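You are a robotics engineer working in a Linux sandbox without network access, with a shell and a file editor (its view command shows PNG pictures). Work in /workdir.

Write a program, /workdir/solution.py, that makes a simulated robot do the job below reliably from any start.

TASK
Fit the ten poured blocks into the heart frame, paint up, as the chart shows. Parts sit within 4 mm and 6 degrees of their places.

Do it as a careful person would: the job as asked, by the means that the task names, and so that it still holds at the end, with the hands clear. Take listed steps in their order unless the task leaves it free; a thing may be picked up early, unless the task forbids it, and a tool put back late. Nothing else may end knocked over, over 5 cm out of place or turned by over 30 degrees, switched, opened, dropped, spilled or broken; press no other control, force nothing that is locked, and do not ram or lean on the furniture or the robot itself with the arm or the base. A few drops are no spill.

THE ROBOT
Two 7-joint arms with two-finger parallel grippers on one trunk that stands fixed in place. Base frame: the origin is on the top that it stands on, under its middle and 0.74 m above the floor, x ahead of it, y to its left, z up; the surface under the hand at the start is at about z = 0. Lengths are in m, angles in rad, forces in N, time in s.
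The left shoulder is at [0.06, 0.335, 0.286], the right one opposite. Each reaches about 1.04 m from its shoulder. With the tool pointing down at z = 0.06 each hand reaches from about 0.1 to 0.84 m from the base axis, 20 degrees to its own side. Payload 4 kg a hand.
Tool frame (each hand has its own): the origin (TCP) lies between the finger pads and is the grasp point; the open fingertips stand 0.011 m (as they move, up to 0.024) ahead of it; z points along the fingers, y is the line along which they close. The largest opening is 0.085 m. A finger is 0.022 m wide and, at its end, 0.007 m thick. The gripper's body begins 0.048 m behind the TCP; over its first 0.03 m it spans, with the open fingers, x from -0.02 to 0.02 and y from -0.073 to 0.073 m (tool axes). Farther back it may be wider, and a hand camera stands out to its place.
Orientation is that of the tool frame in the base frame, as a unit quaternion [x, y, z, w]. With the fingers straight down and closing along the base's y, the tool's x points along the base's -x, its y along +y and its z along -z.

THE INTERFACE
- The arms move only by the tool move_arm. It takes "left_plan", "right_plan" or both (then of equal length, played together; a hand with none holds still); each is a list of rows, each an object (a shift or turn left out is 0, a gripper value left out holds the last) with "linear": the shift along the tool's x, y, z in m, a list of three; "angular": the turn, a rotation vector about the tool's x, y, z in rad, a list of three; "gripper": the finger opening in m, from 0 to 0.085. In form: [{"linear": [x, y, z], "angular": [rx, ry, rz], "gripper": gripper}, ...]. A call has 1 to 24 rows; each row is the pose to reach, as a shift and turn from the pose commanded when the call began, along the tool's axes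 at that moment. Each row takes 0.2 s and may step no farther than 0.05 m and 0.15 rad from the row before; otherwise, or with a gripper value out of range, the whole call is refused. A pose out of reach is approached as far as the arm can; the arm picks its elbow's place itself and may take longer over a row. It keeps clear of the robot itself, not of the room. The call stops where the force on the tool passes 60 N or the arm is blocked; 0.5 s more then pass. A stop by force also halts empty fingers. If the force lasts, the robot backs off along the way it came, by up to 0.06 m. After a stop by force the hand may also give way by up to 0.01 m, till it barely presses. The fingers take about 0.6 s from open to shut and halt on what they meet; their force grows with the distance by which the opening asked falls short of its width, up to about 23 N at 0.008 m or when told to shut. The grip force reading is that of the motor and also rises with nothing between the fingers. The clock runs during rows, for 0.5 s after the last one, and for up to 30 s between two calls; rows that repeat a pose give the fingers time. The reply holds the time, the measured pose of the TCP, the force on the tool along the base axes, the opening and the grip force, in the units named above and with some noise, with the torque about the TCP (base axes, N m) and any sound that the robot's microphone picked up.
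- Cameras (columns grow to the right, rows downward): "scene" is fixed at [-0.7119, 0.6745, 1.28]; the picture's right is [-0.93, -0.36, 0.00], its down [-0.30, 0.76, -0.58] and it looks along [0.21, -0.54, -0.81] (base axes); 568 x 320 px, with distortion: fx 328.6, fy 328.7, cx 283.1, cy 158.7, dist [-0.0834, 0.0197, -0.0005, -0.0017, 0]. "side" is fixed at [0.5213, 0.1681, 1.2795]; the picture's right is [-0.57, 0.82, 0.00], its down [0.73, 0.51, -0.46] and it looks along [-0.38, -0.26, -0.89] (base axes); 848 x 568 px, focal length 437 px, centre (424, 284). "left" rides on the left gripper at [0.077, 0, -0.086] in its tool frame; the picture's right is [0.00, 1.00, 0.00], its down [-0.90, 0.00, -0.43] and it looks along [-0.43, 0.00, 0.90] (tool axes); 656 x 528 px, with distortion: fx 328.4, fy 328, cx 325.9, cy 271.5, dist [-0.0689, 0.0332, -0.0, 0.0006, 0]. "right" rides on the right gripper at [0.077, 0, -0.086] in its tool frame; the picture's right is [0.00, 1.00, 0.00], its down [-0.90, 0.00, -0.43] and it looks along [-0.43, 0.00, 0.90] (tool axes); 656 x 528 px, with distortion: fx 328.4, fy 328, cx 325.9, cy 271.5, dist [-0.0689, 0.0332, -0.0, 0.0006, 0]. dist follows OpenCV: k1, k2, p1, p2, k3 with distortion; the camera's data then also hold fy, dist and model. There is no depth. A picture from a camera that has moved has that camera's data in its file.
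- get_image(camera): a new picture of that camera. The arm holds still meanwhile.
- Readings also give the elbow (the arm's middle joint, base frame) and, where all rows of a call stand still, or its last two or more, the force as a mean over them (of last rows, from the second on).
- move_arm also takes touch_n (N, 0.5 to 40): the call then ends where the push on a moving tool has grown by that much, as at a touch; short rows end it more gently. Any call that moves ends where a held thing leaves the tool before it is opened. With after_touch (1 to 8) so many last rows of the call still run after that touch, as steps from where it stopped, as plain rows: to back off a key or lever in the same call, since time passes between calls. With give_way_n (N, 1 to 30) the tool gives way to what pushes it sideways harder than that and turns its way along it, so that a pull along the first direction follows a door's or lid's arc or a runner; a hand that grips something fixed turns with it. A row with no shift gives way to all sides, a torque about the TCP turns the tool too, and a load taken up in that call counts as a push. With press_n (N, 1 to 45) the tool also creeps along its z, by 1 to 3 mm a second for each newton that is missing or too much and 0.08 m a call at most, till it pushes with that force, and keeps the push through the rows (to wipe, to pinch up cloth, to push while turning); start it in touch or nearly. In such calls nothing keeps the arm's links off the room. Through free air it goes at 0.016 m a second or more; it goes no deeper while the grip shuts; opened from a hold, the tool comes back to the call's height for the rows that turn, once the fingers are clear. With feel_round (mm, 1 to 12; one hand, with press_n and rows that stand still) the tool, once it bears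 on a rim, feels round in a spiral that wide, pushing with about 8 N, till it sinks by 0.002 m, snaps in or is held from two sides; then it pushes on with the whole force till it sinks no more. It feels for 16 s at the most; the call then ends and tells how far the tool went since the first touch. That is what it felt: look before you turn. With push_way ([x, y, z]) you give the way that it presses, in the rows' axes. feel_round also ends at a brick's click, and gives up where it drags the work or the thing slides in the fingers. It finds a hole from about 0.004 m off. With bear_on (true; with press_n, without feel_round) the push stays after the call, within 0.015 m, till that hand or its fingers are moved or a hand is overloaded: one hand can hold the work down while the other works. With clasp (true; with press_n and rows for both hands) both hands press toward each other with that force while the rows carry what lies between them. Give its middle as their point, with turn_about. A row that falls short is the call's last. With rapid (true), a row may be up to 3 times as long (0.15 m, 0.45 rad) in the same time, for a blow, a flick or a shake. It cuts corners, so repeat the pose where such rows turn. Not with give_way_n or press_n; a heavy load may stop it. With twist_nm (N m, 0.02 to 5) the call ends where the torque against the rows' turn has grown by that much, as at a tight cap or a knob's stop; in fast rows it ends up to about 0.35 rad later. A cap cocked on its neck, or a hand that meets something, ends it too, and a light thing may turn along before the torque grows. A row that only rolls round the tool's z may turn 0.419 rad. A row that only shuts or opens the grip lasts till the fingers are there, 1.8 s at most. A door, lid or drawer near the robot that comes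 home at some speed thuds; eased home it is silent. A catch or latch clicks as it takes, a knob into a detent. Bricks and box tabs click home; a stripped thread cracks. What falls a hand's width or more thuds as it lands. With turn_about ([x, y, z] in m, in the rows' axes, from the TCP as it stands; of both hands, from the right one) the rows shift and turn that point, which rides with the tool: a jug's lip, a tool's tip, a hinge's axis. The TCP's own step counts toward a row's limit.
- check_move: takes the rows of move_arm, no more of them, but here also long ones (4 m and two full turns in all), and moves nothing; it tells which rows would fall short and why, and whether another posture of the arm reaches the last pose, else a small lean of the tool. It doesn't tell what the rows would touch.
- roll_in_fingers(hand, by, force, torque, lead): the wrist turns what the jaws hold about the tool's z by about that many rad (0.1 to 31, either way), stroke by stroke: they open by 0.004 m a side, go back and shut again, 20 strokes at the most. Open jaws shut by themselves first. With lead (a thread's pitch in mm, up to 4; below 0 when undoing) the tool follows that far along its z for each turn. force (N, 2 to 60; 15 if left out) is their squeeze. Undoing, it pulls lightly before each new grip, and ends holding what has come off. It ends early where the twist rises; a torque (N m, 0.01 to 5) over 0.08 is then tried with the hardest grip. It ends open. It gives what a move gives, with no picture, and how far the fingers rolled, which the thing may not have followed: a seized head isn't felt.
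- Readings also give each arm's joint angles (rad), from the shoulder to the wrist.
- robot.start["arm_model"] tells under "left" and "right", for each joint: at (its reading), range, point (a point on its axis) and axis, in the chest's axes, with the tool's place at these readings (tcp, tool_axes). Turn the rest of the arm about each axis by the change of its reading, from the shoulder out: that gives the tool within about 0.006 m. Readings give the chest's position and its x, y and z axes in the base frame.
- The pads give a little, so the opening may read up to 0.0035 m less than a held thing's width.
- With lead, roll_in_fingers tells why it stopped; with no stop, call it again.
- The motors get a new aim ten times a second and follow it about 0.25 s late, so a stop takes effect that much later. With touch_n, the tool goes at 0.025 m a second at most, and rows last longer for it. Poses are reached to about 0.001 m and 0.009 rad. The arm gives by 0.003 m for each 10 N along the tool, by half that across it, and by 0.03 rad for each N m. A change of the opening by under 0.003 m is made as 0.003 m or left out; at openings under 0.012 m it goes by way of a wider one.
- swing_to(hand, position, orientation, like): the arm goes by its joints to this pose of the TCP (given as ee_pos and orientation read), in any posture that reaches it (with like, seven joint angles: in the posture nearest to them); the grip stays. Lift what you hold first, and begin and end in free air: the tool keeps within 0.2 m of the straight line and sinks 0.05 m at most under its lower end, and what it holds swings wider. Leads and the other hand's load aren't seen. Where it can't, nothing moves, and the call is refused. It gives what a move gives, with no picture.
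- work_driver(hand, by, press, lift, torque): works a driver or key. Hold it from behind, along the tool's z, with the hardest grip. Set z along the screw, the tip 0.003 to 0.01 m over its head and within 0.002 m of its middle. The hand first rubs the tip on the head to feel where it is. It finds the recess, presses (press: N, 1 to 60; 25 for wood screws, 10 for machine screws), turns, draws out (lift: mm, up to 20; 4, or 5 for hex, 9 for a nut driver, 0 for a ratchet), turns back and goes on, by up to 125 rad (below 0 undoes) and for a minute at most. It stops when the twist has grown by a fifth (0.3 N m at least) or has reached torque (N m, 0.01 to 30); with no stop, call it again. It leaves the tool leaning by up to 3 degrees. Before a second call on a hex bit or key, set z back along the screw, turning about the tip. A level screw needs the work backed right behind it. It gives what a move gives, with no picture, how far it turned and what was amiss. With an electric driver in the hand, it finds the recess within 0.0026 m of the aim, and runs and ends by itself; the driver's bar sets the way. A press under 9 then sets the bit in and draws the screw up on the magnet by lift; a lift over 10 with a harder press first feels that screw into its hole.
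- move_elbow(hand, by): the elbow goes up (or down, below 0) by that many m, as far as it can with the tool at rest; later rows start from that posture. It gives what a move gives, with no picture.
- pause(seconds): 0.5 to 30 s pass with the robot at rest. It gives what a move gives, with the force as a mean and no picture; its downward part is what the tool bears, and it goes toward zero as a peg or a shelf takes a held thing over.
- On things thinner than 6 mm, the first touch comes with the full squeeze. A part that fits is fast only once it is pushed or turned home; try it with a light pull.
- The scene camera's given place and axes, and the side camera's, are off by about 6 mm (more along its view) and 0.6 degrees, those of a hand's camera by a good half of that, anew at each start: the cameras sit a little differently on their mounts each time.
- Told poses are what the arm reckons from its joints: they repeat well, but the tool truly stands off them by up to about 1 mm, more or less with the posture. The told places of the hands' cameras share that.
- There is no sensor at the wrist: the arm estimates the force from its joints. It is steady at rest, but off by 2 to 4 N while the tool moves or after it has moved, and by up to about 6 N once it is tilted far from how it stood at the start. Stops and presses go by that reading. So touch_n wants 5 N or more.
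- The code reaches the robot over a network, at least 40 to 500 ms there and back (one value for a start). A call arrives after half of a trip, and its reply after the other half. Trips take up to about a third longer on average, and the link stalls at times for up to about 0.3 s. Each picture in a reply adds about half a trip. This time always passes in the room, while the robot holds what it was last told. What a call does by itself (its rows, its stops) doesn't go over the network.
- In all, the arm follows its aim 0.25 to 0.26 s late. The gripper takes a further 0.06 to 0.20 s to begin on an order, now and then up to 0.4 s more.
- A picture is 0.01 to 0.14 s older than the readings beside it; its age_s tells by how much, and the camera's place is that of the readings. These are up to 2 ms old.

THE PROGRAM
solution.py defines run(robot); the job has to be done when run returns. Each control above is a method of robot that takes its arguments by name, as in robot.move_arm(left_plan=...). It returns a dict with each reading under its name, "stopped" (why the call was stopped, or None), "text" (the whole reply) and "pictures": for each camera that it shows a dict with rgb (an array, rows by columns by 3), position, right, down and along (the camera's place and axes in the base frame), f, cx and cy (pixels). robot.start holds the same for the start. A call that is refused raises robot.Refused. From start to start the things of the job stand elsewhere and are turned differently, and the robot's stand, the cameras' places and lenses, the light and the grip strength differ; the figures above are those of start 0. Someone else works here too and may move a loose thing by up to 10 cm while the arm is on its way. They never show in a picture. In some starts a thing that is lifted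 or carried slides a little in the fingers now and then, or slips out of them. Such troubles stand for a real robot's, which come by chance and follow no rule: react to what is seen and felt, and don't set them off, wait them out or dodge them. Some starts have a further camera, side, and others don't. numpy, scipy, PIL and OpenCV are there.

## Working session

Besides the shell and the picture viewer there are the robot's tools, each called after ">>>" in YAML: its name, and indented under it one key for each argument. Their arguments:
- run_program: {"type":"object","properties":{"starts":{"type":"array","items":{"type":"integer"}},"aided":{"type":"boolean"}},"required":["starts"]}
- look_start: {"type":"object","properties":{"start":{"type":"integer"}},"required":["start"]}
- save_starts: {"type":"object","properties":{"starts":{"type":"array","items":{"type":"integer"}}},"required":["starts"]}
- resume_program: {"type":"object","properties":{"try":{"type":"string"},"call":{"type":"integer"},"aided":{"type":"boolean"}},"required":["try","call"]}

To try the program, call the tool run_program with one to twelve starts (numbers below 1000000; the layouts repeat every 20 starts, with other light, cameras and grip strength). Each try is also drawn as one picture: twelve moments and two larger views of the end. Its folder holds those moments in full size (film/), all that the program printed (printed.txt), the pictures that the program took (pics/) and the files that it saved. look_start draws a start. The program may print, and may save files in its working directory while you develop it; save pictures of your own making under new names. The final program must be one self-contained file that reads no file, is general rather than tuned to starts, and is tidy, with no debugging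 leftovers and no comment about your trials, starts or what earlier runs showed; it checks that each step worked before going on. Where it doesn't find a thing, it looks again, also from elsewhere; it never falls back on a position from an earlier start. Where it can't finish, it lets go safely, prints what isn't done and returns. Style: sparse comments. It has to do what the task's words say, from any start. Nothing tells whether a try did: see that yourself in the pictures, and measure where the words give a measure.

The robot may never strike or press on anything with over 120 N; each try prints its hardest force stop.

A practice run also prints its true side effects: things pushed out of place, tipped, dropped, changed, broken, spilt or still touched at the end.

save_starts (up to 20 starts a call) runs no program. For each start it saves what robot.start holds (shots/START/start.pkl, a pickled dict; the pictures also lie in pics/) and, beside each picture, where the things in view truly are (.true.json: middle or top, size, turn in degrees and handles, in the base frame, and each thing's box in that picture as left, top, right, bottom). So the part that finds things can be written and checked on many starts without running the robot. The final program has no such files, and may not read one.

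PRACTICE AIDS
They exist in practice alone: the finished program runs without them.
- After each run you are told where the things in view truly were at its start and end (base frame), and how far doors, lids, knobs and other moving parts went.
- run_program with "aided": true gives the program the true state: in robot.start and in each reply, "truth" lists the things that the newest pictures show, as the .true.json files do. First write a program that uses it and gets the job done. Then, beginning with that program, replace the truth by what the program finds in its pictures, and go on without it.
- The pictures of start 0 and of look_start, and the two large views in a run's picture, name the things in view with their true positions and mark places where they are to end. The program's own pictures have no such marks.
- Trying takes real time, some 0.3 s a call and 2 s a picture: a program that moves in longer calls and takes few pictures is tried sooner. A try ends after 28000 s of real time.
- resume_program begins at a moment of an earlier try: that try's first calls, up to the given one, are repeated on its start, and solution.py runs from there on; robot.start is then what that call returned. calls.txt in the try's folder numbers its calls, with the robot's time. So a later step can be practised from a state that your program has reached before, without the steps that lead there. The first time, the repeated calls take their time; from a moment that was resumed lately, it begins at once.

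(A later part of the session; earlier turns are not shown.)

```bash
cd /workdir; python3 -c "
import json,glob,pickle
for s in range(20):
    T={}
    for f in glob.glob(f'shots/{s}/pics/*.true.json'):
        for t in json.load(open(f))['things']:
            T[(t['name'],tuple(t['centre']))]=t
    d=pickle.load(open(f'shots/{s}/start.pkl','rb'))
    print('start',s,[k for k in d if isinstance(d[k],dict)],d['left_ee_pos'],d['right_ee_pos'],d['chest position'], d['left_orientation'], d['right_orientation'])
    for t in T.values(): print('   ',t['name'],t['centre'],t['size'],t['yaw'],t['tilt'],t['foot_top_z'])
"
```

```text
start 0 ['pictures', 'arm_model'] [0.4334, 0.1531, 0.2669] [0.4987, -0.3114, 0.2519] [0.0002, -0.0003, 0.286] [0.0, 1.0, 0.0, 0.0] [0.0, 1.0, 0.0, 0.0]
    heart frame [0.368, -0.21, 0.015] [0.216, 0.204, 0.029] -89.0 0 [0.0, 0.029]
    low poured block [0.455, -0.499, 0.01] [0.035, 0.106, 0.02] 166.0 0 [0.0, 0.02]
    medium poured block [0.221, 0.171, 0.016] [0.035, 0.068, 0.031] -110.0 0 [0.0, 0.031]
    medium poured block [0.374, -0.555, 0.016] [0.035, 0.057, 0.031] -150.0 0 [0.0, 0.031]
    medium poured block [0.367, -0.036, 0.016] [0.035, 0.045, 0.031] 33.0 0 [0.0, 0.031]
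    tall poured block [0.22, -0.533, 0.021] [0.035, 0.095, 0.042] 31.0 0 [0.0, 0.042]
    tall poured block [0.253, 0.0, 0.021] [0.035, 0.081, 0.042] 22.0 0 [0.0, 0.042]
    medium poured block [0.198, -0.219, 0.016] [0.035, 0.066, 0.031] -139.0 0 [0.0, 0.031]
    medium poured block [0.46, -0.012, 0.016] [0.035, 0.058, 0.031] 109.0 0 [0.0, 0.031]
    medium poured block [0.3, -0.466, 0.016] [0.035, 0.051, 0.031] 18.0 0 [0.0, 0.031]
    low poured block [0.546, 0.095, 0.01] [0.035, 0.106, 0.02] -70.0 0 [0.0, 0.02]
    heart chart [0.631, -0.199, 0.133] [0.42, 0.193, 0.265] -90.0 0 [0.0, 0.265]
start 1 ['pictures', 'arm_model'] [0.3754, 0.5529, 0.3404] [0.4519, 0.0839, 0.3016] [-0.0, -0.0, 0.2859] [0.0, 1.0, 0.001, 0.001] [0.0, 1.0, -0.001, -0.001]
    heart frame [0.368, 0.1, 0.015] [0.216, 0.204, 0.029] -90.0 0 [0.0, 0.029]
    low poured block [0.111, -0.069, 0.01] [0.035, 0.106, 0.02] -146.0 0 [0.0, 0.02]
    medium poured block [0.16, 0.245, 0.016] [0.035, 0.068, 0.031] 140.0 0 [0.0, 0.031]
    medium poured block [0.542, -0.174, 0.016] [0.035, 0.057, 0.031] 123.0 0 [0.0, 0.031]
    medium poured block [0.44, 0.302, 0.016] [0.035, 0.045, 0.031] 71.0 0 [0.0, 0.031]
    tall poured block [0.365, -0.103, 0.021] [0.035, 0.095, 0.042] -102.0 0 [0.0, 0.042]
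    tall poured block [0.323, 0.516, 0.021] [0.035, 0.081, 0.042] 18.0 0 [0.0, 0.042]
    medium poured block [0.161, 0.111, 0.016] [0.035, 0.066, 0.031] 172.0 0 [0.0, 0.031]
    medium poured block [0.287, 0.331, 0.016] [0.035, 0.058, 0.031] 26.0 0 [0.0, 0.031]
    medium poured block [0.278, -0.176, 0.016] [0.035, 0.051, 0.031] 136.0 0 [0.0, 0.031]
    low poured block [0.535, 0.449, 0.01] [0.035, 0.106, 0.02] -162.0 0 [0.0, 0.02]
    heart chart [0.617, 0.115, 0.133] [0.42, 0.193, 0.265] -94.0 0 [0.0, 0.265]
start 2 ['pictures', 'arm_model'] [0.4369, 0.1437, 0.2992] [0.4761, -0.2623, 0.2962] [0.0001, 0.0, 0.2857] [0.001, 1.0, 0.0, 0.0] [0.0, 1.0, 0.0, 0.0]
    heart frame [0.388, -0.176, 0.015] [0.216, 0.204, 0.029] 13.0 0 [0.0, 0.029]
    low poured block [0.44, -0.405, 0.01] [0.035, 0.106, 0.02] -32.0 0 [0.0, 0.02]
    medium poured block [0.135, -0.008, 0.016] [0.035, 0.068, 0.031] -121.0 0 [0.0, 0.031]
    medium poured block [0.294, -0.531, 0.016] [0.035, 0.057, 0.031] 60.0 0 [0.0, 0.031]
    medium poured block [0.273, 0.007, 0.016] [0.035, 0.045, 0.031] 37.0 0 [0.0, 0.031]
    tall poured block [0.094, -0.454, 0.021] [0.035, 0.095, 0.042] -1.0 0 [0.0, 0.042]
    tall poured block [0.164, 0.119, 0.021] [0.035, 0.081, 0.042] -139.0 0 [0.0, 0.042]
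    medium poured block [0.499, -0.518, 0.016] [0.035, 0.066, 0.031] 130.0 0 [0.0, 0.031]
    medium poured block [0.276, 0.097, 0.016] [0.035, 0.058, 0.031] 67.0 0 [0.0, 0.031]
    medium poured block [0.341, -0.443, 0.016] [0.035, 0.051, 0.031] -139.0 0 [0.0, 0.031]
    low poured block [0.516, 0.131, 0.01] [0.035, 0.106, 0.02] 167.0 0 [0.0, 0.02]
    heart chart [0.632, -0.2, 0.133] [0.42, 0.193, 0.265] -90.0 0 [0.0, 0.265]
start 3 ['pictures', 'arm_model'] [0.4487, 0.0971, 0.2925] [0.4622, -0.2861, 0.2764] [0.0001, 0.0001, 0.2858] [0.001, 1.0, 0.0, 0.0] [0.001, 1.0, 0.0, 0.001]
    heart frame [0.39, -0.202, 0.015] [0.216, 0.204, 0.029] -90.0 0 [0.0, 0.029]
    low poured block [0.488, -0.407, 0.01] [0.035, 0.106, 0.02] -12.0 0 [0.0, 0.02]
    medium poured block [0.217, 0.139, 0.016] [0.035, 0.068, 0.031] -47.0 0 [0.0, 0.031]
    medium poured block [0.332, -0.438, 0.016] [0.035, 0.057, 0.031] 71.0 0 [0.0, 0.031]
    medium poured block [0.203, -0.173, 0.016] [0.035, 0.045, 0.031] 75.0 0 [0.0, 0.031]
    tall poured block [0.191, -0.483, 0.021] [0.035, 0.095, 0.042] -52.0 0 [0.0, 0.042]
    tall poured block [0.393, -0.042, 0.021] [0.035, 0.081, 0.042] 89.0 0 [0.0, 0.042]
    medium poured block [0.172, -0.353, 0.016] [0.035, 0.066, 0.031] 13.0 0 [0.0, 0.031]
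    medium poured block [0.144, 0.031, 0.016] [0.035, 0.058, 0.031] -6.0 0 [0.0, 0.031]
    medium poured block [0.308, -0.367, 0.016] [0.035, 0.051, 0.031] 167.0 0 [0.0, 0.031]
    low poured block [0.419, 0.148, 0.01] [0.035, 0.106, 0.02] -136.0 0 [0.0, 0.02]
    heart chart [0.619, -0.125, 0.133] [0.42, 0.193, 0.265] -90.0 0 [0.0, 0.265]
start 4 ['pictures', 'arm_model'] [0.445, 0.4419, 0.3076] [0.3763, -0.0117, 0.2749] [-0.0002, 0.0, 0.2858] [0.0, 1.0, 0.0, 0.0] [0.0, 1.0, 0.001, 0.0]
    heart frame [0.332, 0.003, 0.015] [0.216, 0.204, 0.029] -94.0 0 [0.0, 0.029]
    low poured block [0.366, -0.19, 0.01] [0.035, 0.106, 0.02] 172.0 0 [0.0, 0.02]
    medium poured block [0.33, 0.338, 0.016] [0.035, 0.068, 0.031] -119.0 0 [0.0, 0.031]
    medium poured block [0.563, -0.27, 0.016] [0.035, 0.057, 0.031] -160.0 0 [0.0, 0.031]
    medium poured block [0.299, 0.195, 0.016] [0.035, 0.045, 0.031] 90.0 0 [0.0, 0.031]
    tall poured block [0.428, -0.373, 0.021] [0.035, 0.095, 0.042] -64.0 0 [0.0, 0.042]
    tall poured block [0.094, -0.088, 0.021] [0.035, 0.081, 0.042] -107.0 0 [0.0, 0.042]
    medium poured block [0.12, -0.177, 0.016] [0.035, 0.066, 0.031] 117.0 0 [0.0, 0.031]
    medium poured block [0.098, 0.184, 0.016] [0.035, 0.058, 0.031] -27.0 0 [0.0, 0.031]
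    medium poured block [0.435, -0.268, 0.016] [0.035, 0.051, 0.031] -155.0 0 [0.0, 0.031]
    low poured block [0.422, 0.278, 0.01] [0.035, 0.106, 0.02] 174.0 0 [0.0, 0.02]
    heart chart [0.586, -0.008, 0.133] [0.42, 0.193, 0.265] -90.0 0 [0.0, 0.265]
start 5 ['pictures', 'arm_model'] [0.4485, 0.4479, 0.2995] [0.3761, -0.0005, 0.2641] [-0.0001, -0.0001, 0.2858] [-0.003, 1.0, -0.001, 0.0] [0.0, 1.0, 0.0, 0.0]
    heart frame [0.343, -0.065, 0.015] [0.216, 0.204, 0.029] -87.0 0 [0.0, 0.029]
    low poured block [0.308, -0.355, 0.01] [0.035, 0.106, 0.02] -138.0 0 [0.0, 0.02]
    medium poured block [0.403, 0.33, 0.016] [0.035, 0.068, 0.031] -69.0 0 [0.0, 0.031]
    medium poured block [0.41, -0.302, 0.016] [0.035, 0.057, 0.031] 47.0 0 [0.0, 0.031]
    medium poured block [0.219, 0.11, 0.016] [0.035, 0.045, 0.031] -152.0 0 [0.0, 0.031]
    tall poured block [0.119, -0.179, 0.021] [0.035, 0.095, 0.042] -153.0 0 [0.0, 0.042]
    tall poured block [0.097, 0.087, 0.021] [0.035, 0.081, 0.042] -174.0 0 [0.0, 0.042]
    medium poured block [0.002, -0.179, 0.016] [0.035, 0.066, 0.031] -108.0 0 [0.0, 0.031]
    medium poured block [0.019, 0.127, 0.016] [0.035, 0.058, 0.031] 130.0 0 [0.0, 0.031]
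    medium poured block [0.302, -0.253, 0.016] [0.035, 0.051, 0.031] 101.0 0 [0.0, 0.031]
    low poured block [0.405, 0.198, 0.01] [0.035, 0.106, 0.02] 165.0 0 [0.0, 0.02]
    heart chart [0.578, -0.038, 0.133] [0.42, 0.193, 0.265] -89.0 0 [0.0, 0.265]
start 6 ['pictures', 'arm_model'] [0.4347, 0.3256, 0.2627] [0.5356, -0.0904, 0.2484] [-0.0002, -0.0, 0.2858] [0.0, 1.0, 0.0, 0.0] [-0.001, 1.0, 0.0, 0.001]
    heart frame [0.402, -0.107, 0.015] [0.216, 0.204, 0.029] -92.0 0 [0.0, 0.029]
    low poured block [0.507, -0.391, 0.01] [0.035, 0.106, 0.02] 177.0 0 [0.0, 0.02]
    medium poured block [0.223, 0.148, 0.016] [0.035, 0.068, 0.031] -149.0 0 [0.0, 0.031]
    medium poured block [0.376, -0.451, 0.016] [0.035, 0.057, 0.031] -6.0 0 [0.0, 0.031]
    medium poured block [0.377, 0.228, 0.016] [0.035, 0.045, 0.031] 42.0 0 [0.0, 0.031]
    tall poured block [0.257, -0.378, 0.021] [0.035, 0.095, 0.042] 46.0 0 [0.0, 0.042]
    tall poured block [0.12, 0.009, 0.021] [0.035, 0.081, 0.042] 13.0 0 [0.0, 0.042]
    medium poured block [0.139, -0.18, 0.016] [0.035, 0.066, 0.031] 138.0 0 [0.0, 0.031]
    medium poured block [0.476, 0.254, 0.016] [0.035, 0.058, 0.031] 146.0 0 [0.0, 0.031]
    medium poured block [0.331, -0.279, 0.016] [0.035, 0.051, 0.031] 16.0 0 [0.0, 0.031]
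    low poured block [0.427, 0.085, 0.01] [0.035, 0.106, 0.02] -40.0 0 [0.0, 0.02]
    heart chart [0.629, -0.043, 0.133] [0.42, 0.193, 0.265] -91.0 0 [0.0, 0.265]
start 7 ['pictures', 'arm_model'] [0.4988, 0.2167, 0.2508] [0.4758, -0.2626, 0.3313] [0.0, -0.0001, 0.2858] [0.0, 1.0, 0.0, 0.001] [0.0, 1.0, 0.0, 0.002]
    heart frame [0.41, -0.207, 0.015] [0.216, 0.204, 0.029] -92.0 0 [0.0, 0.029]
    low poured block [0.392, -0.446, 0.01] [0.035, 0.106, 0.02] 19.0 0 [0.0, 0.02]
    medium poured block [0.27, 0.014, 0.016] [0.035, 0.068, 0.031] -18.0 0 [0.0, 0.031]
    medium poured block [0.534, -0.551, 0.016] [0.035, 0.057, 0.031] 78.0 0 [0.0, 0.031]
    medium poured block [0.265, 0.187, 0.016] [0.035, 0.045, 0.031] -53.0 0 [0.0, 0.031]
    tall poured block [0.213, -0.439, 0.021] [0.035, 0.095, 0.042] 153.0 0 [0.0, 0.042]
    tall poured block [0.234, -0.137, 0.021] [0.035, 0.081, 0.042] -161.0 0 [0.0, 0.042]
    medium poured block [0.169, -0.296, 0.016] [0.035, 0.066, 0.031] -166.0 0 [0.0, 0.031]
    medium poured block [0.509, 0.147, 0.016] [0.035, 0.058, 0.031] 158.0 0 [0.0, 0.031]
    medium poured block [0.29, -0.379, 0.016] [0.035, 0.051, 0.031] -12.0 0 [0.0, 0.031]
    low poured block [0.453, 0.004, 0.01] [0.035, 0.106, 0.02] 169.0 0 [0.0, 0.02]
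    heart chart [0.628, -0.234, 0.133] [0.42, 0.193, 0.265] -90.0 0 [0.0, 0.265]
start 8 ['pictures', 'arm_model'] [0.4519, 0.4345, 0.276] [0.3752, -0.0196, 0.3126] [-0.0001, 0.0, 0.2857] [0.0, 1.0, 0.0, 0.0] [0.0, 1.0, -0.002, 0.0]
    heart frame [0.293, -0.085, 0.015] [0.216, 0.204, 0.029] 80.0 0 [0.0, 0.029]
    low poured block [0.386, -0.462, 0.01] [0.035, 0.106, 0.02] 145.0 0 [0.0, 0.02]
    medium poured block [0.095, 0.15, 0.016] [0.035, 0.068, 0.031] 105.0 0 [0.0, 0.031]
    medium poured block [0.178, -0.282, 0.016] [0.035, 0.057, 0.031] 172.0 0 [0.0, 0.031]
    medium poured block [0.211, 0.131, 0.016] [0.035, 0.045, 0.031] 24.0 0 [0.0, 0.031]
    tall poured block [0.25, -0.406, 0.021] [0.035, 0.095, 0.042] 137.0 0 [0.0, 0.042]
    tall poured block [0.335, 0.26, 0.021] [0.035, 0.081, 0.042] 25.0 0 [0.0, 0.042]
    medium poured block [0.096, -0.064, 0.016] [0.035, 0.066, 0.031] -174.0 0 [0.0, 0.031]
    medium poured block [0.25, 0.285, 0.016] [0.035, 0.058, 0.031] -167.0 0 [0.0, 0.031]
    medium poured block [0.345, -0.288, 0.016] [0.035, 0.051, 0.031] 149.0 0 [0.0, 0.031]
    low poured block [0.318, 0.125, 0.01] [0.035, 0.106, 0.02] -177.0 0 [0.0, 0.02]
    heart chart [0.526, -0.07, 0.133] [0.42, 0.193, 0.265] -90.0 0 [0.0, 0.265]
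start 9 ['pictures', 'arm_model'] [0.4671, 0.2781, 0.2448] [0.4345, -0.1499, 0.3173] [-0.0002, 0.0, 0.2856] [0.0, 1.0, 0.0, 0.001] [0.0, 1.0, 0.0, 0.0]
    heart frame [0.328, -0.122, 0.015] [0.216, 0.204, 0.029] -114.0 0 [0.0, 0.029]
    low poured block [0.535, -0.435, 0.01] [0.035, 0.106, 0.02] -21.0 0 [0.0, 0.02]
    medium poured block [0.24, 0.083, 0.016] [0.035, 0.068, 0.031] 80.0 0 [0.0, 0.031]
    medium poured block [0.29, -0.342, 0.016] [0.035, 0.057, 0.031] -174.0 0 [0.0, 0.031]
    medium poured block [0.337, 0.133, 0.016] [0.035, 0.045, 0.031] 146.0 0 [0.0, 0.031]
    tall poured block [0.373, -0.38, 0.021] [0.035, 0.095, 0.042] -163.0 0 [0.0, 0.042]
    tall poured block [0.135, -0.049, 0.021] [0.035, 0.081, 0.042] 174.0 0 [0.0, 0.042]
    medium poured block [0.188, -0.337, 0.016] [0.035, 0.066, 0.031] 173.0 0 [0.0, 0.031]
    medium poured block [0.15, 0.108, 0.016] [0.035, 0.058, 0.031] 75.0 0 [0.0, 0.031]
    medium poured block [0.298, -0.481, 0.016] [0.035, 0.051, 0.031] 52.0 0 [0.0, 0.031]
    low poured block [0.429, 0.11, 0.01] [0.035, 0.106, 0.02] -16.0 0 [0.0, 0.02]
    heart chart [0.582, -0.15, 0.133] [0.42, 0.193, 0.265] -90.0 0 [0.0, 0.265]
start 10 ['pictures', 'arm_model'] [0.3667, 0.0834, 0.3365] [0.4237, -0.3408, 0.3218] [0.0, -0.0, 0.2859] [0.0, 1.0, 0.0, 0.0] [0.001, 1.0, 0.0, 0.001]
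    heart frame [0.387, -0.201, 0.015] [0.216, 0.204, 0.029] -87.0 0 [0.0, 0.029]
    low poured block [0.397, -0.378, 0.01] [0.035, 0.106, 0.02] -105.0 0 [0.0, 0.02]
    medium poured block [0.216, 0.053, 0.016] [0.035, 0.068, 0.031] 127.0 0 [0.0, 0.031]
    medium poured block [0.47, -0.464, 0.016] [0.035, 0.057, 0.031] -83.0 0 [0.0, 0.031]
    medium poured block [0.368, 0.039, 0.016] [0.035, 0.045, 0.031] -174.0 0 [0.0, 0.031]
    tall poured block [0.145, -0.504, 0.021] [0.035, 0.095, 0.042] 24.0 0 [0.0, 0.042]
    tall poured block [0.19, -0.239, 0.021] [0.035, 0.081, 0.042] -11.0 0 [0.0, 0.042]
    medium poured block [0.317, -0.504, 0.016] [0.035, 0.066, 0.031] 46.0 0 [0.0, 0.031]
    medium poured block [0.231, -0.059, 0.016] [0.035, 0.058, 0.031] 164.0 0 [0.0, 0.031]
    medium poured block [0.276, -0.409, 0.016] [0.035, 0.051, 0.031] 47.0 0 [0.0, 0.031]
    low poured block [0.444, 0.012, 0.01] [0.035, 0.106, 0.02] -177.0 0 [0.0, 0.02]
    heart chart [0.63, -0.209, 0.133] [0.42, 0.193, 0.265] -91.0 0 [0.0, 0.265]
start 11 ['pictures', 'arm_model'] [0.4289, 0.1663, 0.274] [0.5116, -0.1837, 0.2463] [-0.0, 0.0001, 0.2859] [0.0, 1.0, 0.0, 0.0] [0.0, 1.0, 0.0, 0.001]
    heart frame [0.384, -0.079, 0.015] [0.216, 0.204, 0.029] -90.0 0 [0.0, 0.029]
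    low poured block [0.466, -0.308, 0.01] [0.035, 0.106, 0.02] -28.0 0 [0.0, 0.02]
    medium poured block [0.153, 0.136, 0.016] [0.035, 0.068, 0.031] 4.0 0 [0.0, 0.031]
    medium poured block [0.153, -0.283, 0.016] [0.035, 0.057, 0.031] -158.0 0 [0.0, 0.031]
    medium poured block [0.367, 0.089, 0.016] [0.035, 0.045, 0.031] 68.0 0 [0.0, 0.031]
    tall poured block [0.35, -0.307, 0.021] [0.035, 0.095, 0.042] 73.0 0 [0.0, 0.042]
    tall poured block [0.197, -0.121, 0.021] [0.035, 0.081, 0.042] -174.0 0 [0.0, 0.042]
    medium poured block [0.241, -0.389, 0.016] [0.035, 0.066, 0.031] -9.0 0 [0.0, 0.031]
    medium poured block [0.196, -0.034, 0.016] [0.035, 0.058, 0.031] 63.0 0 [0.0, 0.031]
    medium poured block [0.254, -0.27, 0.016] [0.035, 0.051, 0.031] 56.0 0 [0.0, 0.031]
    low poured block [0.426, 0.202, 0.01] [0.035, 0.106, 0.02] -19.0 0 [0.0, 0.02]
    heart chart [0.633, -0.092, 0.133] [0.42, 0.193, 0.265] -90.0 0 [0.0, 0.265]
start 12 ['pictures', 'arm_model'] [0.4454, 0.1125, 0.2671] [0.5093, -0.3217, 0.2518] [-0.0, 0.0, 0.2858] [0.001, 1.0, 0.0, 0.0] [0.0, 1.0, 0.0, 0.0]
    heart frame [0.374, -0.228, 0.015] [0.216, 0.204, 0.029] -93.0 0 [0.0, 0.029]
    low poured block [0.572, -0.508, 0.01] [0.035, 0.106, 0.02] 31.0 0 [0.0, 0.02]
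    medium poured block [0.403, 0.177, 0.016] [0.035, 0.068, 0.031] 119.0 0 [0.0, 0.031]
    medium poured block [0.224, -0.453, 0.016] [0.035, 0.057, 0.031] -139.0 0 [0.0, 0.031]
    medium poured block [0.168, -0.038, 0.016] [0.035, 0.045, 0.031] -118.0 0 [0.0, 0.031]
    tall poured block [0.424, -0.418, 0.021] [0.035, 0.095, 0.042] 76.0 0 [0.0, 0.042]
    tall poured block [0.188, -0.169, 0.021] [0.035, 0.081, 0.042] 8.0 0 [0.0, 0.042]
    medium poured block [0.21, -0.357, 0.016] [0.035, 0.066, 0.031] 23.0 0 [0.0, 0.031]
    medium poured block [0.45, 0.065, 0.016] [0.035, 0.058, 0.031] -164.0 0 [0.0, 0.031]
    medium poured block [0.293, -0.413, 0.016] [0.035, 0.051, 0.031] -173.0 0 [0.0, 0.031]
    low poured block [0.327, -0.062, 0.01] [0.035, 0.106, 0.02] 85.0 0 [0.0, 0.02]
    heart chart [0.631, -0.211, 0.133] [0.42, 0.193, 0.265] -89.0 0 [0.0, 0.265]
start 13 ['pictures', 'arm_model'] [0.4169, 0.1933, 0.3401] [0.4357, -0.1469, 0.3031] [-0.0, 0.0001, 0.2857] [0.0, 1.0, -0.001, 0.001] [0.0, 1.0, 0.001, 0.0]
    heart frame [0.383, -0.136, 0.015] [0.216, 0.204, 0.029] 5.0 0 [0.0, 0.029]
    low poured block [0.552, -0.423, 0.01] [0.035, 0.106, 0.02] -86.0 0 [0.0, 0.02]
    medium poured block [0.215, 0.184, 0.016] [0.035, 0.068, 0.031] -40.0 0 [0.0, 0.031]
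    medium poured block [0.283, -0.376, 0.016] [0.035, 0.057, 0.031] 92.0 0 [0.0, 0.031]
    medium poured block [0.304, 0.084, 0.016] [0.035, 0.045, 0.031] 86.0 0 [0.0, 0.031]
    tall poured block [0.184, -0.362, 0.021] [0.035, 0.095, 0.042] 32.0 0 [0.0, 0.042]
    tall poured block [0.204, -0.117, 0.021] [0.035, 0.081, 0.042] -179.0 0 [0.0, 0.042]
    medium poured block [0.103, -0.133, 0.016] [0.035, 0.066, 0.031] -41.0 0 [0.0, 0.031]
    medium poured block [0.551, 0.145, 0.016] [0.035, 0.058, 0.031] -82.0 0 [0.0, 0.031]
    medium poured block [0.297, -0.295, 0.016] [0.035, 0.051, 0.031] -138.0 0 [0.0, 0.031]
    low poured block [0.462, 0.094, 0.01] [0.035, 0.106, 0.02] -15.0 0 [0.0, 0.02]
    heart chart [0.627, -0.113, 0.133] [0.42, 0.193, 0.265] -91.0 0 [0.0, 0.265]
start 14 ['pictures', 'arm_model'] [0.4828, 0.2492, 0.3337] [0.4436, -0.1193, 0.3272] [-0.0, 0.0001, 0.2857] [0.0, 1.0, 0.0, 0.0] [0.0, 1.0, 0.0, -0.001]
    heart frame [0.268, -0.148, 0.015] [0.216, 0.204, 0.029] -88.0 0 [0.0, 0.029]
    low poured block [0.346, -0.492, 0.01] [0.035, 0.106, 0.02] 76.0 0 [0.0, 0.02]
    medium poured block [0.153, 0.148, 0.016] [0.035, 0.068, 0.031] -153.0 0 [0.0, 0.031]
    medium poured block [0.493, -0.406, 0.016] [0.035, 0.057, 0.031] 155.0 0 [0.0, 0.031]
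    medium poured block [0.189, 0.008, 0.016] [0.035, 0.045, 0.031] -78.0 0 [0.0, 0.031]
    tall poured block [0.282, -0.388, 0.021] [0.035, 0.095, 0.042] 122.0 0 [0.0, 0.042]
    tall poured block [0.283, 0.078, 0.021] [0.035, 0.081, 0.042] -99.0 0 [0.0, 0.042]
    medium poured block [0.029, -0.2, 0.016] [0.035, 0.066, 0.031] -76.0 0 [0.0, 0.031]
    medium poured block [0.384, 0.234, 0.016] [0.035, 0.058, 0.031] -33.0 0 [0.0, 0.031]
    medium poured block [0.392, -0.414, 0.016] [0.035, 0.051, 0.031] -90.0 0 [0.0, 0.031]
    low poured block [0.435, 0.14, 0.01] [0.035, 0.106, 0.02] 77.0 0 [0.0, 0.02]
    heart chart [0.511, -0.133, 0.133] [0.42, 0.193, 0.265] -90.0 0 [0.0, 0.265]
start 15 ['pictures', 'arm_model'] [0.5558, 0.3091, 0.2493] [0.4522, -0.0831, 0.2635] [0.0, -0.0, 0.2858] [-0.001, 1.0, -0.001, 0.0] [0.0, 1.0, 0.0, 0.0]
    heart frame [0.368, -0.1, 0.015] [0.216, 0.204, 0.029] -90.0 0 [0.0, 0.029]
    low poured block [0.174, -0.247, 0.01] [0.035, 0.106, 0.02] -164.0 0 [0.0, 0.02]
    medium poured block [0.176, 0.156, 0.016] [0.035, 0.068, 0.031] -137.0 0 [0.0, 0.031]
    medium poured block [0.259, -0.35, 0.016] [0.035, 0.057, 0.031] -11.0 0 [0.0, 0.031]
    medium poured block [0.247, 0.07, 0.016] [0.035, 0.045, 0.031] -101.0 0 [0.0, 0.031]
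    tall poured block [0.18, -0.125, 0.021] [0.035, 0.095, 0.042] 28.0 0 [0.0, 0.042]
    tall poured block [0.424, 0.201, 0.021] [0.035, 0.081, 0.042] 102.0 0 [0.0, 0.042]
    medium poured block [0.334, -0.256, 0.016] [0.035, 0.066, 0.031] -67.0 0 [0.0, 0.031]
    medium poured block [0.163, 0.063, 0.016] [0.035, 0.058, 0.031] -5.0 0 [0.0, 0.031]
    medium poured block [0.454, -0.303, 0.016] [0.035, 0.051, 0.031] -150.0 0 [0.0, 0.031]
    low poured block [0.437, 0.095, 0.01] [0.035, 0.106, 0.02] -142.0 0 [0.0, 0.02]
    heart chart [0.612, -0.106, 0.133] [0.42, 0.193, 0.265] -88.0 0 [0.0, 0.265]
start 16 ['pictures', 'arm_model'] [0.4689, 0.2748, 0.3306] [0.4461, -0.1114, 0.2794] [-0.0001, 0.0, 0.2857] [0.0, 1.0, 0.0, 0.0] [0.0, 1.0, -0.001, -0.001]
    heart frame [0.354, -0.175, 0.015] [0.216, 0.204, 0.029] -83.0 0 [0.0, 0.029]
    low poured block [0.379, -0.511, 0.01] [0.035, 0.106, 0.02] -65.0 0 [0.0, 0.02]
    medium poured block [0.234, 0.167, 0.016] [0.035, 0.068, 0.031] -108.0 0 [0.0, 0.031]
    medium poured block [0.222, -0.516, 0.016] [0.035, 0.057, 0.031] 112.0 0 [0.0, 0.031]
    medium poured block [0.298, 0.001, 0.016] [0.035, 0.045, 0.031] 79.0 0 [0.0, 0.031]
    tall poured block [0.196, -0.367, 0.021] [0.035, 0.095, 0.042] 140.0 0 [0.0, 0.042]
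    tall poured block [0.112, 0.038, 0.021] [0.035, 0.081, 0.042] -141.0 0 [0.0, 0.042]
    medium poured block [0.175, -0.137, 0.016] [0.035, 0.066, 0.031] -137.0 0 [0.0, 0.031]
    medium poured block [0.358, 0.138, 0.016] [0.035, 0.058, 0.031] -126.0 0 [0.0, 0.031]
    medium poured block [0.297, -0.424, 0.016] [0.035, 0.051, 0.031] -101.0 0 [0.0, 0.031]
    low poured block [0.502, 0.137, 0.01] [0.035, 0.106, 0.02] -97.0 0 [0.0, 0.02]
    heart chart [0.582, -0.15, 0.133] [0.42, 0.193, 0.265] -90.0 0 [0.0, 0.265]
start 17 ['pictures', 'arm_model'] [0.4362, 0.1459, 0.3548] [0.4184, -0.192, 0.3397] [0.0, -0.0001, 0.2858] [0.0, 1.0, 0.0, 0.0] [0.0, 1.0, 0.0, -0.001]
    heart frame [0.308, -0.201, 0.015] [0.216, 0.204, 0.029] 4.0 0 [0.0, 0.029]
    low poured block [0.472, -0.462, 0.01] [0.035, 0.106, 0.02] 13.0 0 [0.0, 0.02]
    medium poured block [0.34, 0.108, 0.016] [0.035, 0.068, 0.031] -151.0 0 [0.0, 0.031]
    medium poured block [0.302, -0.374, 0.016] [0.035, 0.057, 0.031] 71.0 0 [0.0, 0.031]
    medium poured block [0.472, -0.032, 0.016] [0.035, 0.045, 0.031] 60.0 0 [0.0, 0.031]
    tall poured block [0.363, -0.52, 0.021] [0.035, 0.095, 0.042] 88.0 0 [0.0, 0.042]
    tall poured block [0.257, 0.044, 0.021] [0.035, 0.081, 0.042] 9.0 0 [0.0, 0.042]
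    medium poured block [0.254, -0.599, 0.016] [0.035, 0.066, 0.031] -56.0 0 [0.0, 0.031]
    medium poured block [0.195, 0.192, 0.016] [0.035, 0.058, 0.031] -52.0 0 [0.0, 0.031]
    medium poured block [0.197, -0.434, 0.016] [0.035, 0.051, 0.031] 74.0 0 [0.0, 0.031]
    low poured block [0.566, 0.087, 0.01] [0.035, 0.106, 0.02] -49.0 0 [0.0, 0.02]
    heart chart [0.623, -0.236, 0.133] [0.42, 0.193, 0.265] -91.0 0 [0.0, 0.265]
start 18 ['pictures', 'arm_model'] [0.5146, 0.4957, 0.2553] [0.3732, -0.0465, 0.3212] [0.0001, -0.0, 0.2859] [0.0, 1.0, 0.0, 0.0] [0.0, 1.0, -0.001, 0.001]
    heart frame [0.405, -0.011, 0.015] [0.216, 0.204, 0.029] 85.0 0 [0.0, 0.029]
    low poured block [0.483, -0.26, 0.01] [0.035, 0.106, 0.02] 174.0 0 [0.0, 0.02]
    medium poured block [0.179, -0.029, 0.016] [0.035, 0.068, 0.031] -49.0 0 [0.0, 0.031]
    medium poured block [0.37, -0.418, 0.016] [0.035, 0.057, 0.031] -159.0 0 [0.0, 0.031]
    medium poured block [0.314, 0.144, 0.016] [0.035, 0.045, 0.031] 94.0 0 [0.0, 0.031]
    tall poured block [0.194, -0.354, 0.021] [0.035, 0.095, 0.042] -94.0 0 [0.0, 0.042]
    tall poured block [0.221, 0.099, 0.021] [0.035, 0.081, 0.042] 24.0 0 [0.0, 0.042]
    medium poured block [0.175, -0.18, 0.016] [0.035, 0.066, 0.031] -137.0 0 [0.0, 0.031]
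    medium poured block [0.393, 0.308, 0.016] [0.035, 0.058, 0.031] 180.0 0 [0.0, 0.031]
    medium poured block [0.378, -0.205, 0.016] [0.035, 0.051, 0.031] 166.0 0 [0.0, 0.031]
    low poured block [0.279, 0.225, 0.01] [0.035, 0.106, 0.02] -62.0 0 [0.0, 0.02]
    heart chart [0.632, 0.0, 0.133] [0.42, 0.193, 0.265] -90.0 0 [0.0, 0.265]
start 19 ['pictures', 'arm_model'] [0.3819, 0.2567, 0.3058] [0.4544, -0.0753, 0.3294] [0.0, -0.0, 0.2858] [-0.003, 1.0, -0.001, 0.001] [0.0, 1.0, 0.001, 0.001]
    heart frame [0.321, -0.121, 0.015] [0.216, 0.204, 0.029] -168.0 0 [0.0, 0.029]
    low poured block [0.516, -0.398, 0.01] [0.035, 0.106, 0.02] 162.0 0 [0.0, 0.02]
    medium poured block [0.148, 0.103, 0.016] [0.035, 0.068, 0.031] -146.0 0 [0.0, 0.031]
    medium poured block [0.174, -0.367, 0.016] [0.035, 0.057, 0.031] 101.0 0 [0.0, 0.031]
    medium poured block [0.462, 0.267, 0.016] [0.035, 0.045, 0.031] 41.0 0 [0.0, 0.031]
    tall poured block [0.36, -0.309, 0.021] [0.035, 0.095, 0.042] -150.0 0 [0.0, 0.042]
    tall poured block [0.264, 0.084, 0.021] [0.035, 0.081, 0.042] -19.0 0 [0.0, 0.042]
    medium poured block [0.259, -0.388, 0.016] [0.035, 0.066, 0.031] 72.0 0 [0.0, 0.031]
    medium poured block [0.308, 0.242, 0.016] [0.035, 0.058, 0.031] 29.0 0 [0.0, 0.031]
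    medium poured block [0.181, -0.287, 0.016] [0.035, 0.051, 0.031] -57.0 0 [0.0, 0.031]
    low poured block [0.411, 0.107, 0.01] [0.035, 0.106, 0.02] -162.0 0 [0.0, 0.02]
    heart chart [0.582, -0.1, 0.133] [0.42, 0.193, 0.265] -90.0 0 [0.0, 0.265]
```

```bash
cd /workdir; mkdir -p dev v; python3 -c "
import cv2,numpy as np,os
for name,rng in (('a',range(0,10)),('b',range(10,20))):
    ims=[]
    for s in rng:
        im=cv2.imread(f'shots/{s}/pics/000_side.png')
        im=cv2.resize(im,(636,426),interpolation=cv2.INTER_AREA)
        cv2.putText(im,str(s),(5,25),0,1,(0,255,255),2); ims.append(im)
    ims+= [np.zeros_like(ims[0])]*2
    cv2.imwrite(f'v/side_{name}.png',np.vstack([np.hstack(ims[i:i+3]) for i in range(0,12,3)]))
for name,rng in (('a',range(0,10)),('b',range(10,20))):
    ims=[]
    for s in rng:
      for c in ('right','left'):
        im=cv2.imread(f'shots/{s}/pics/000_{c}.png')
        im=cv2.resize(im,(492,396),interpolation=cv2.INTER_AREA)
        cv2.putText(im,str(s),(5,25),0,1,(0,255,255),2); ims.append(im)
    cv2.imwrite(f'v/hand_{name}.png',np.vstack([np.hstack(ims[i:i+4]) for i in range(0,20,4)]))
"
```

```text
(no output)
```

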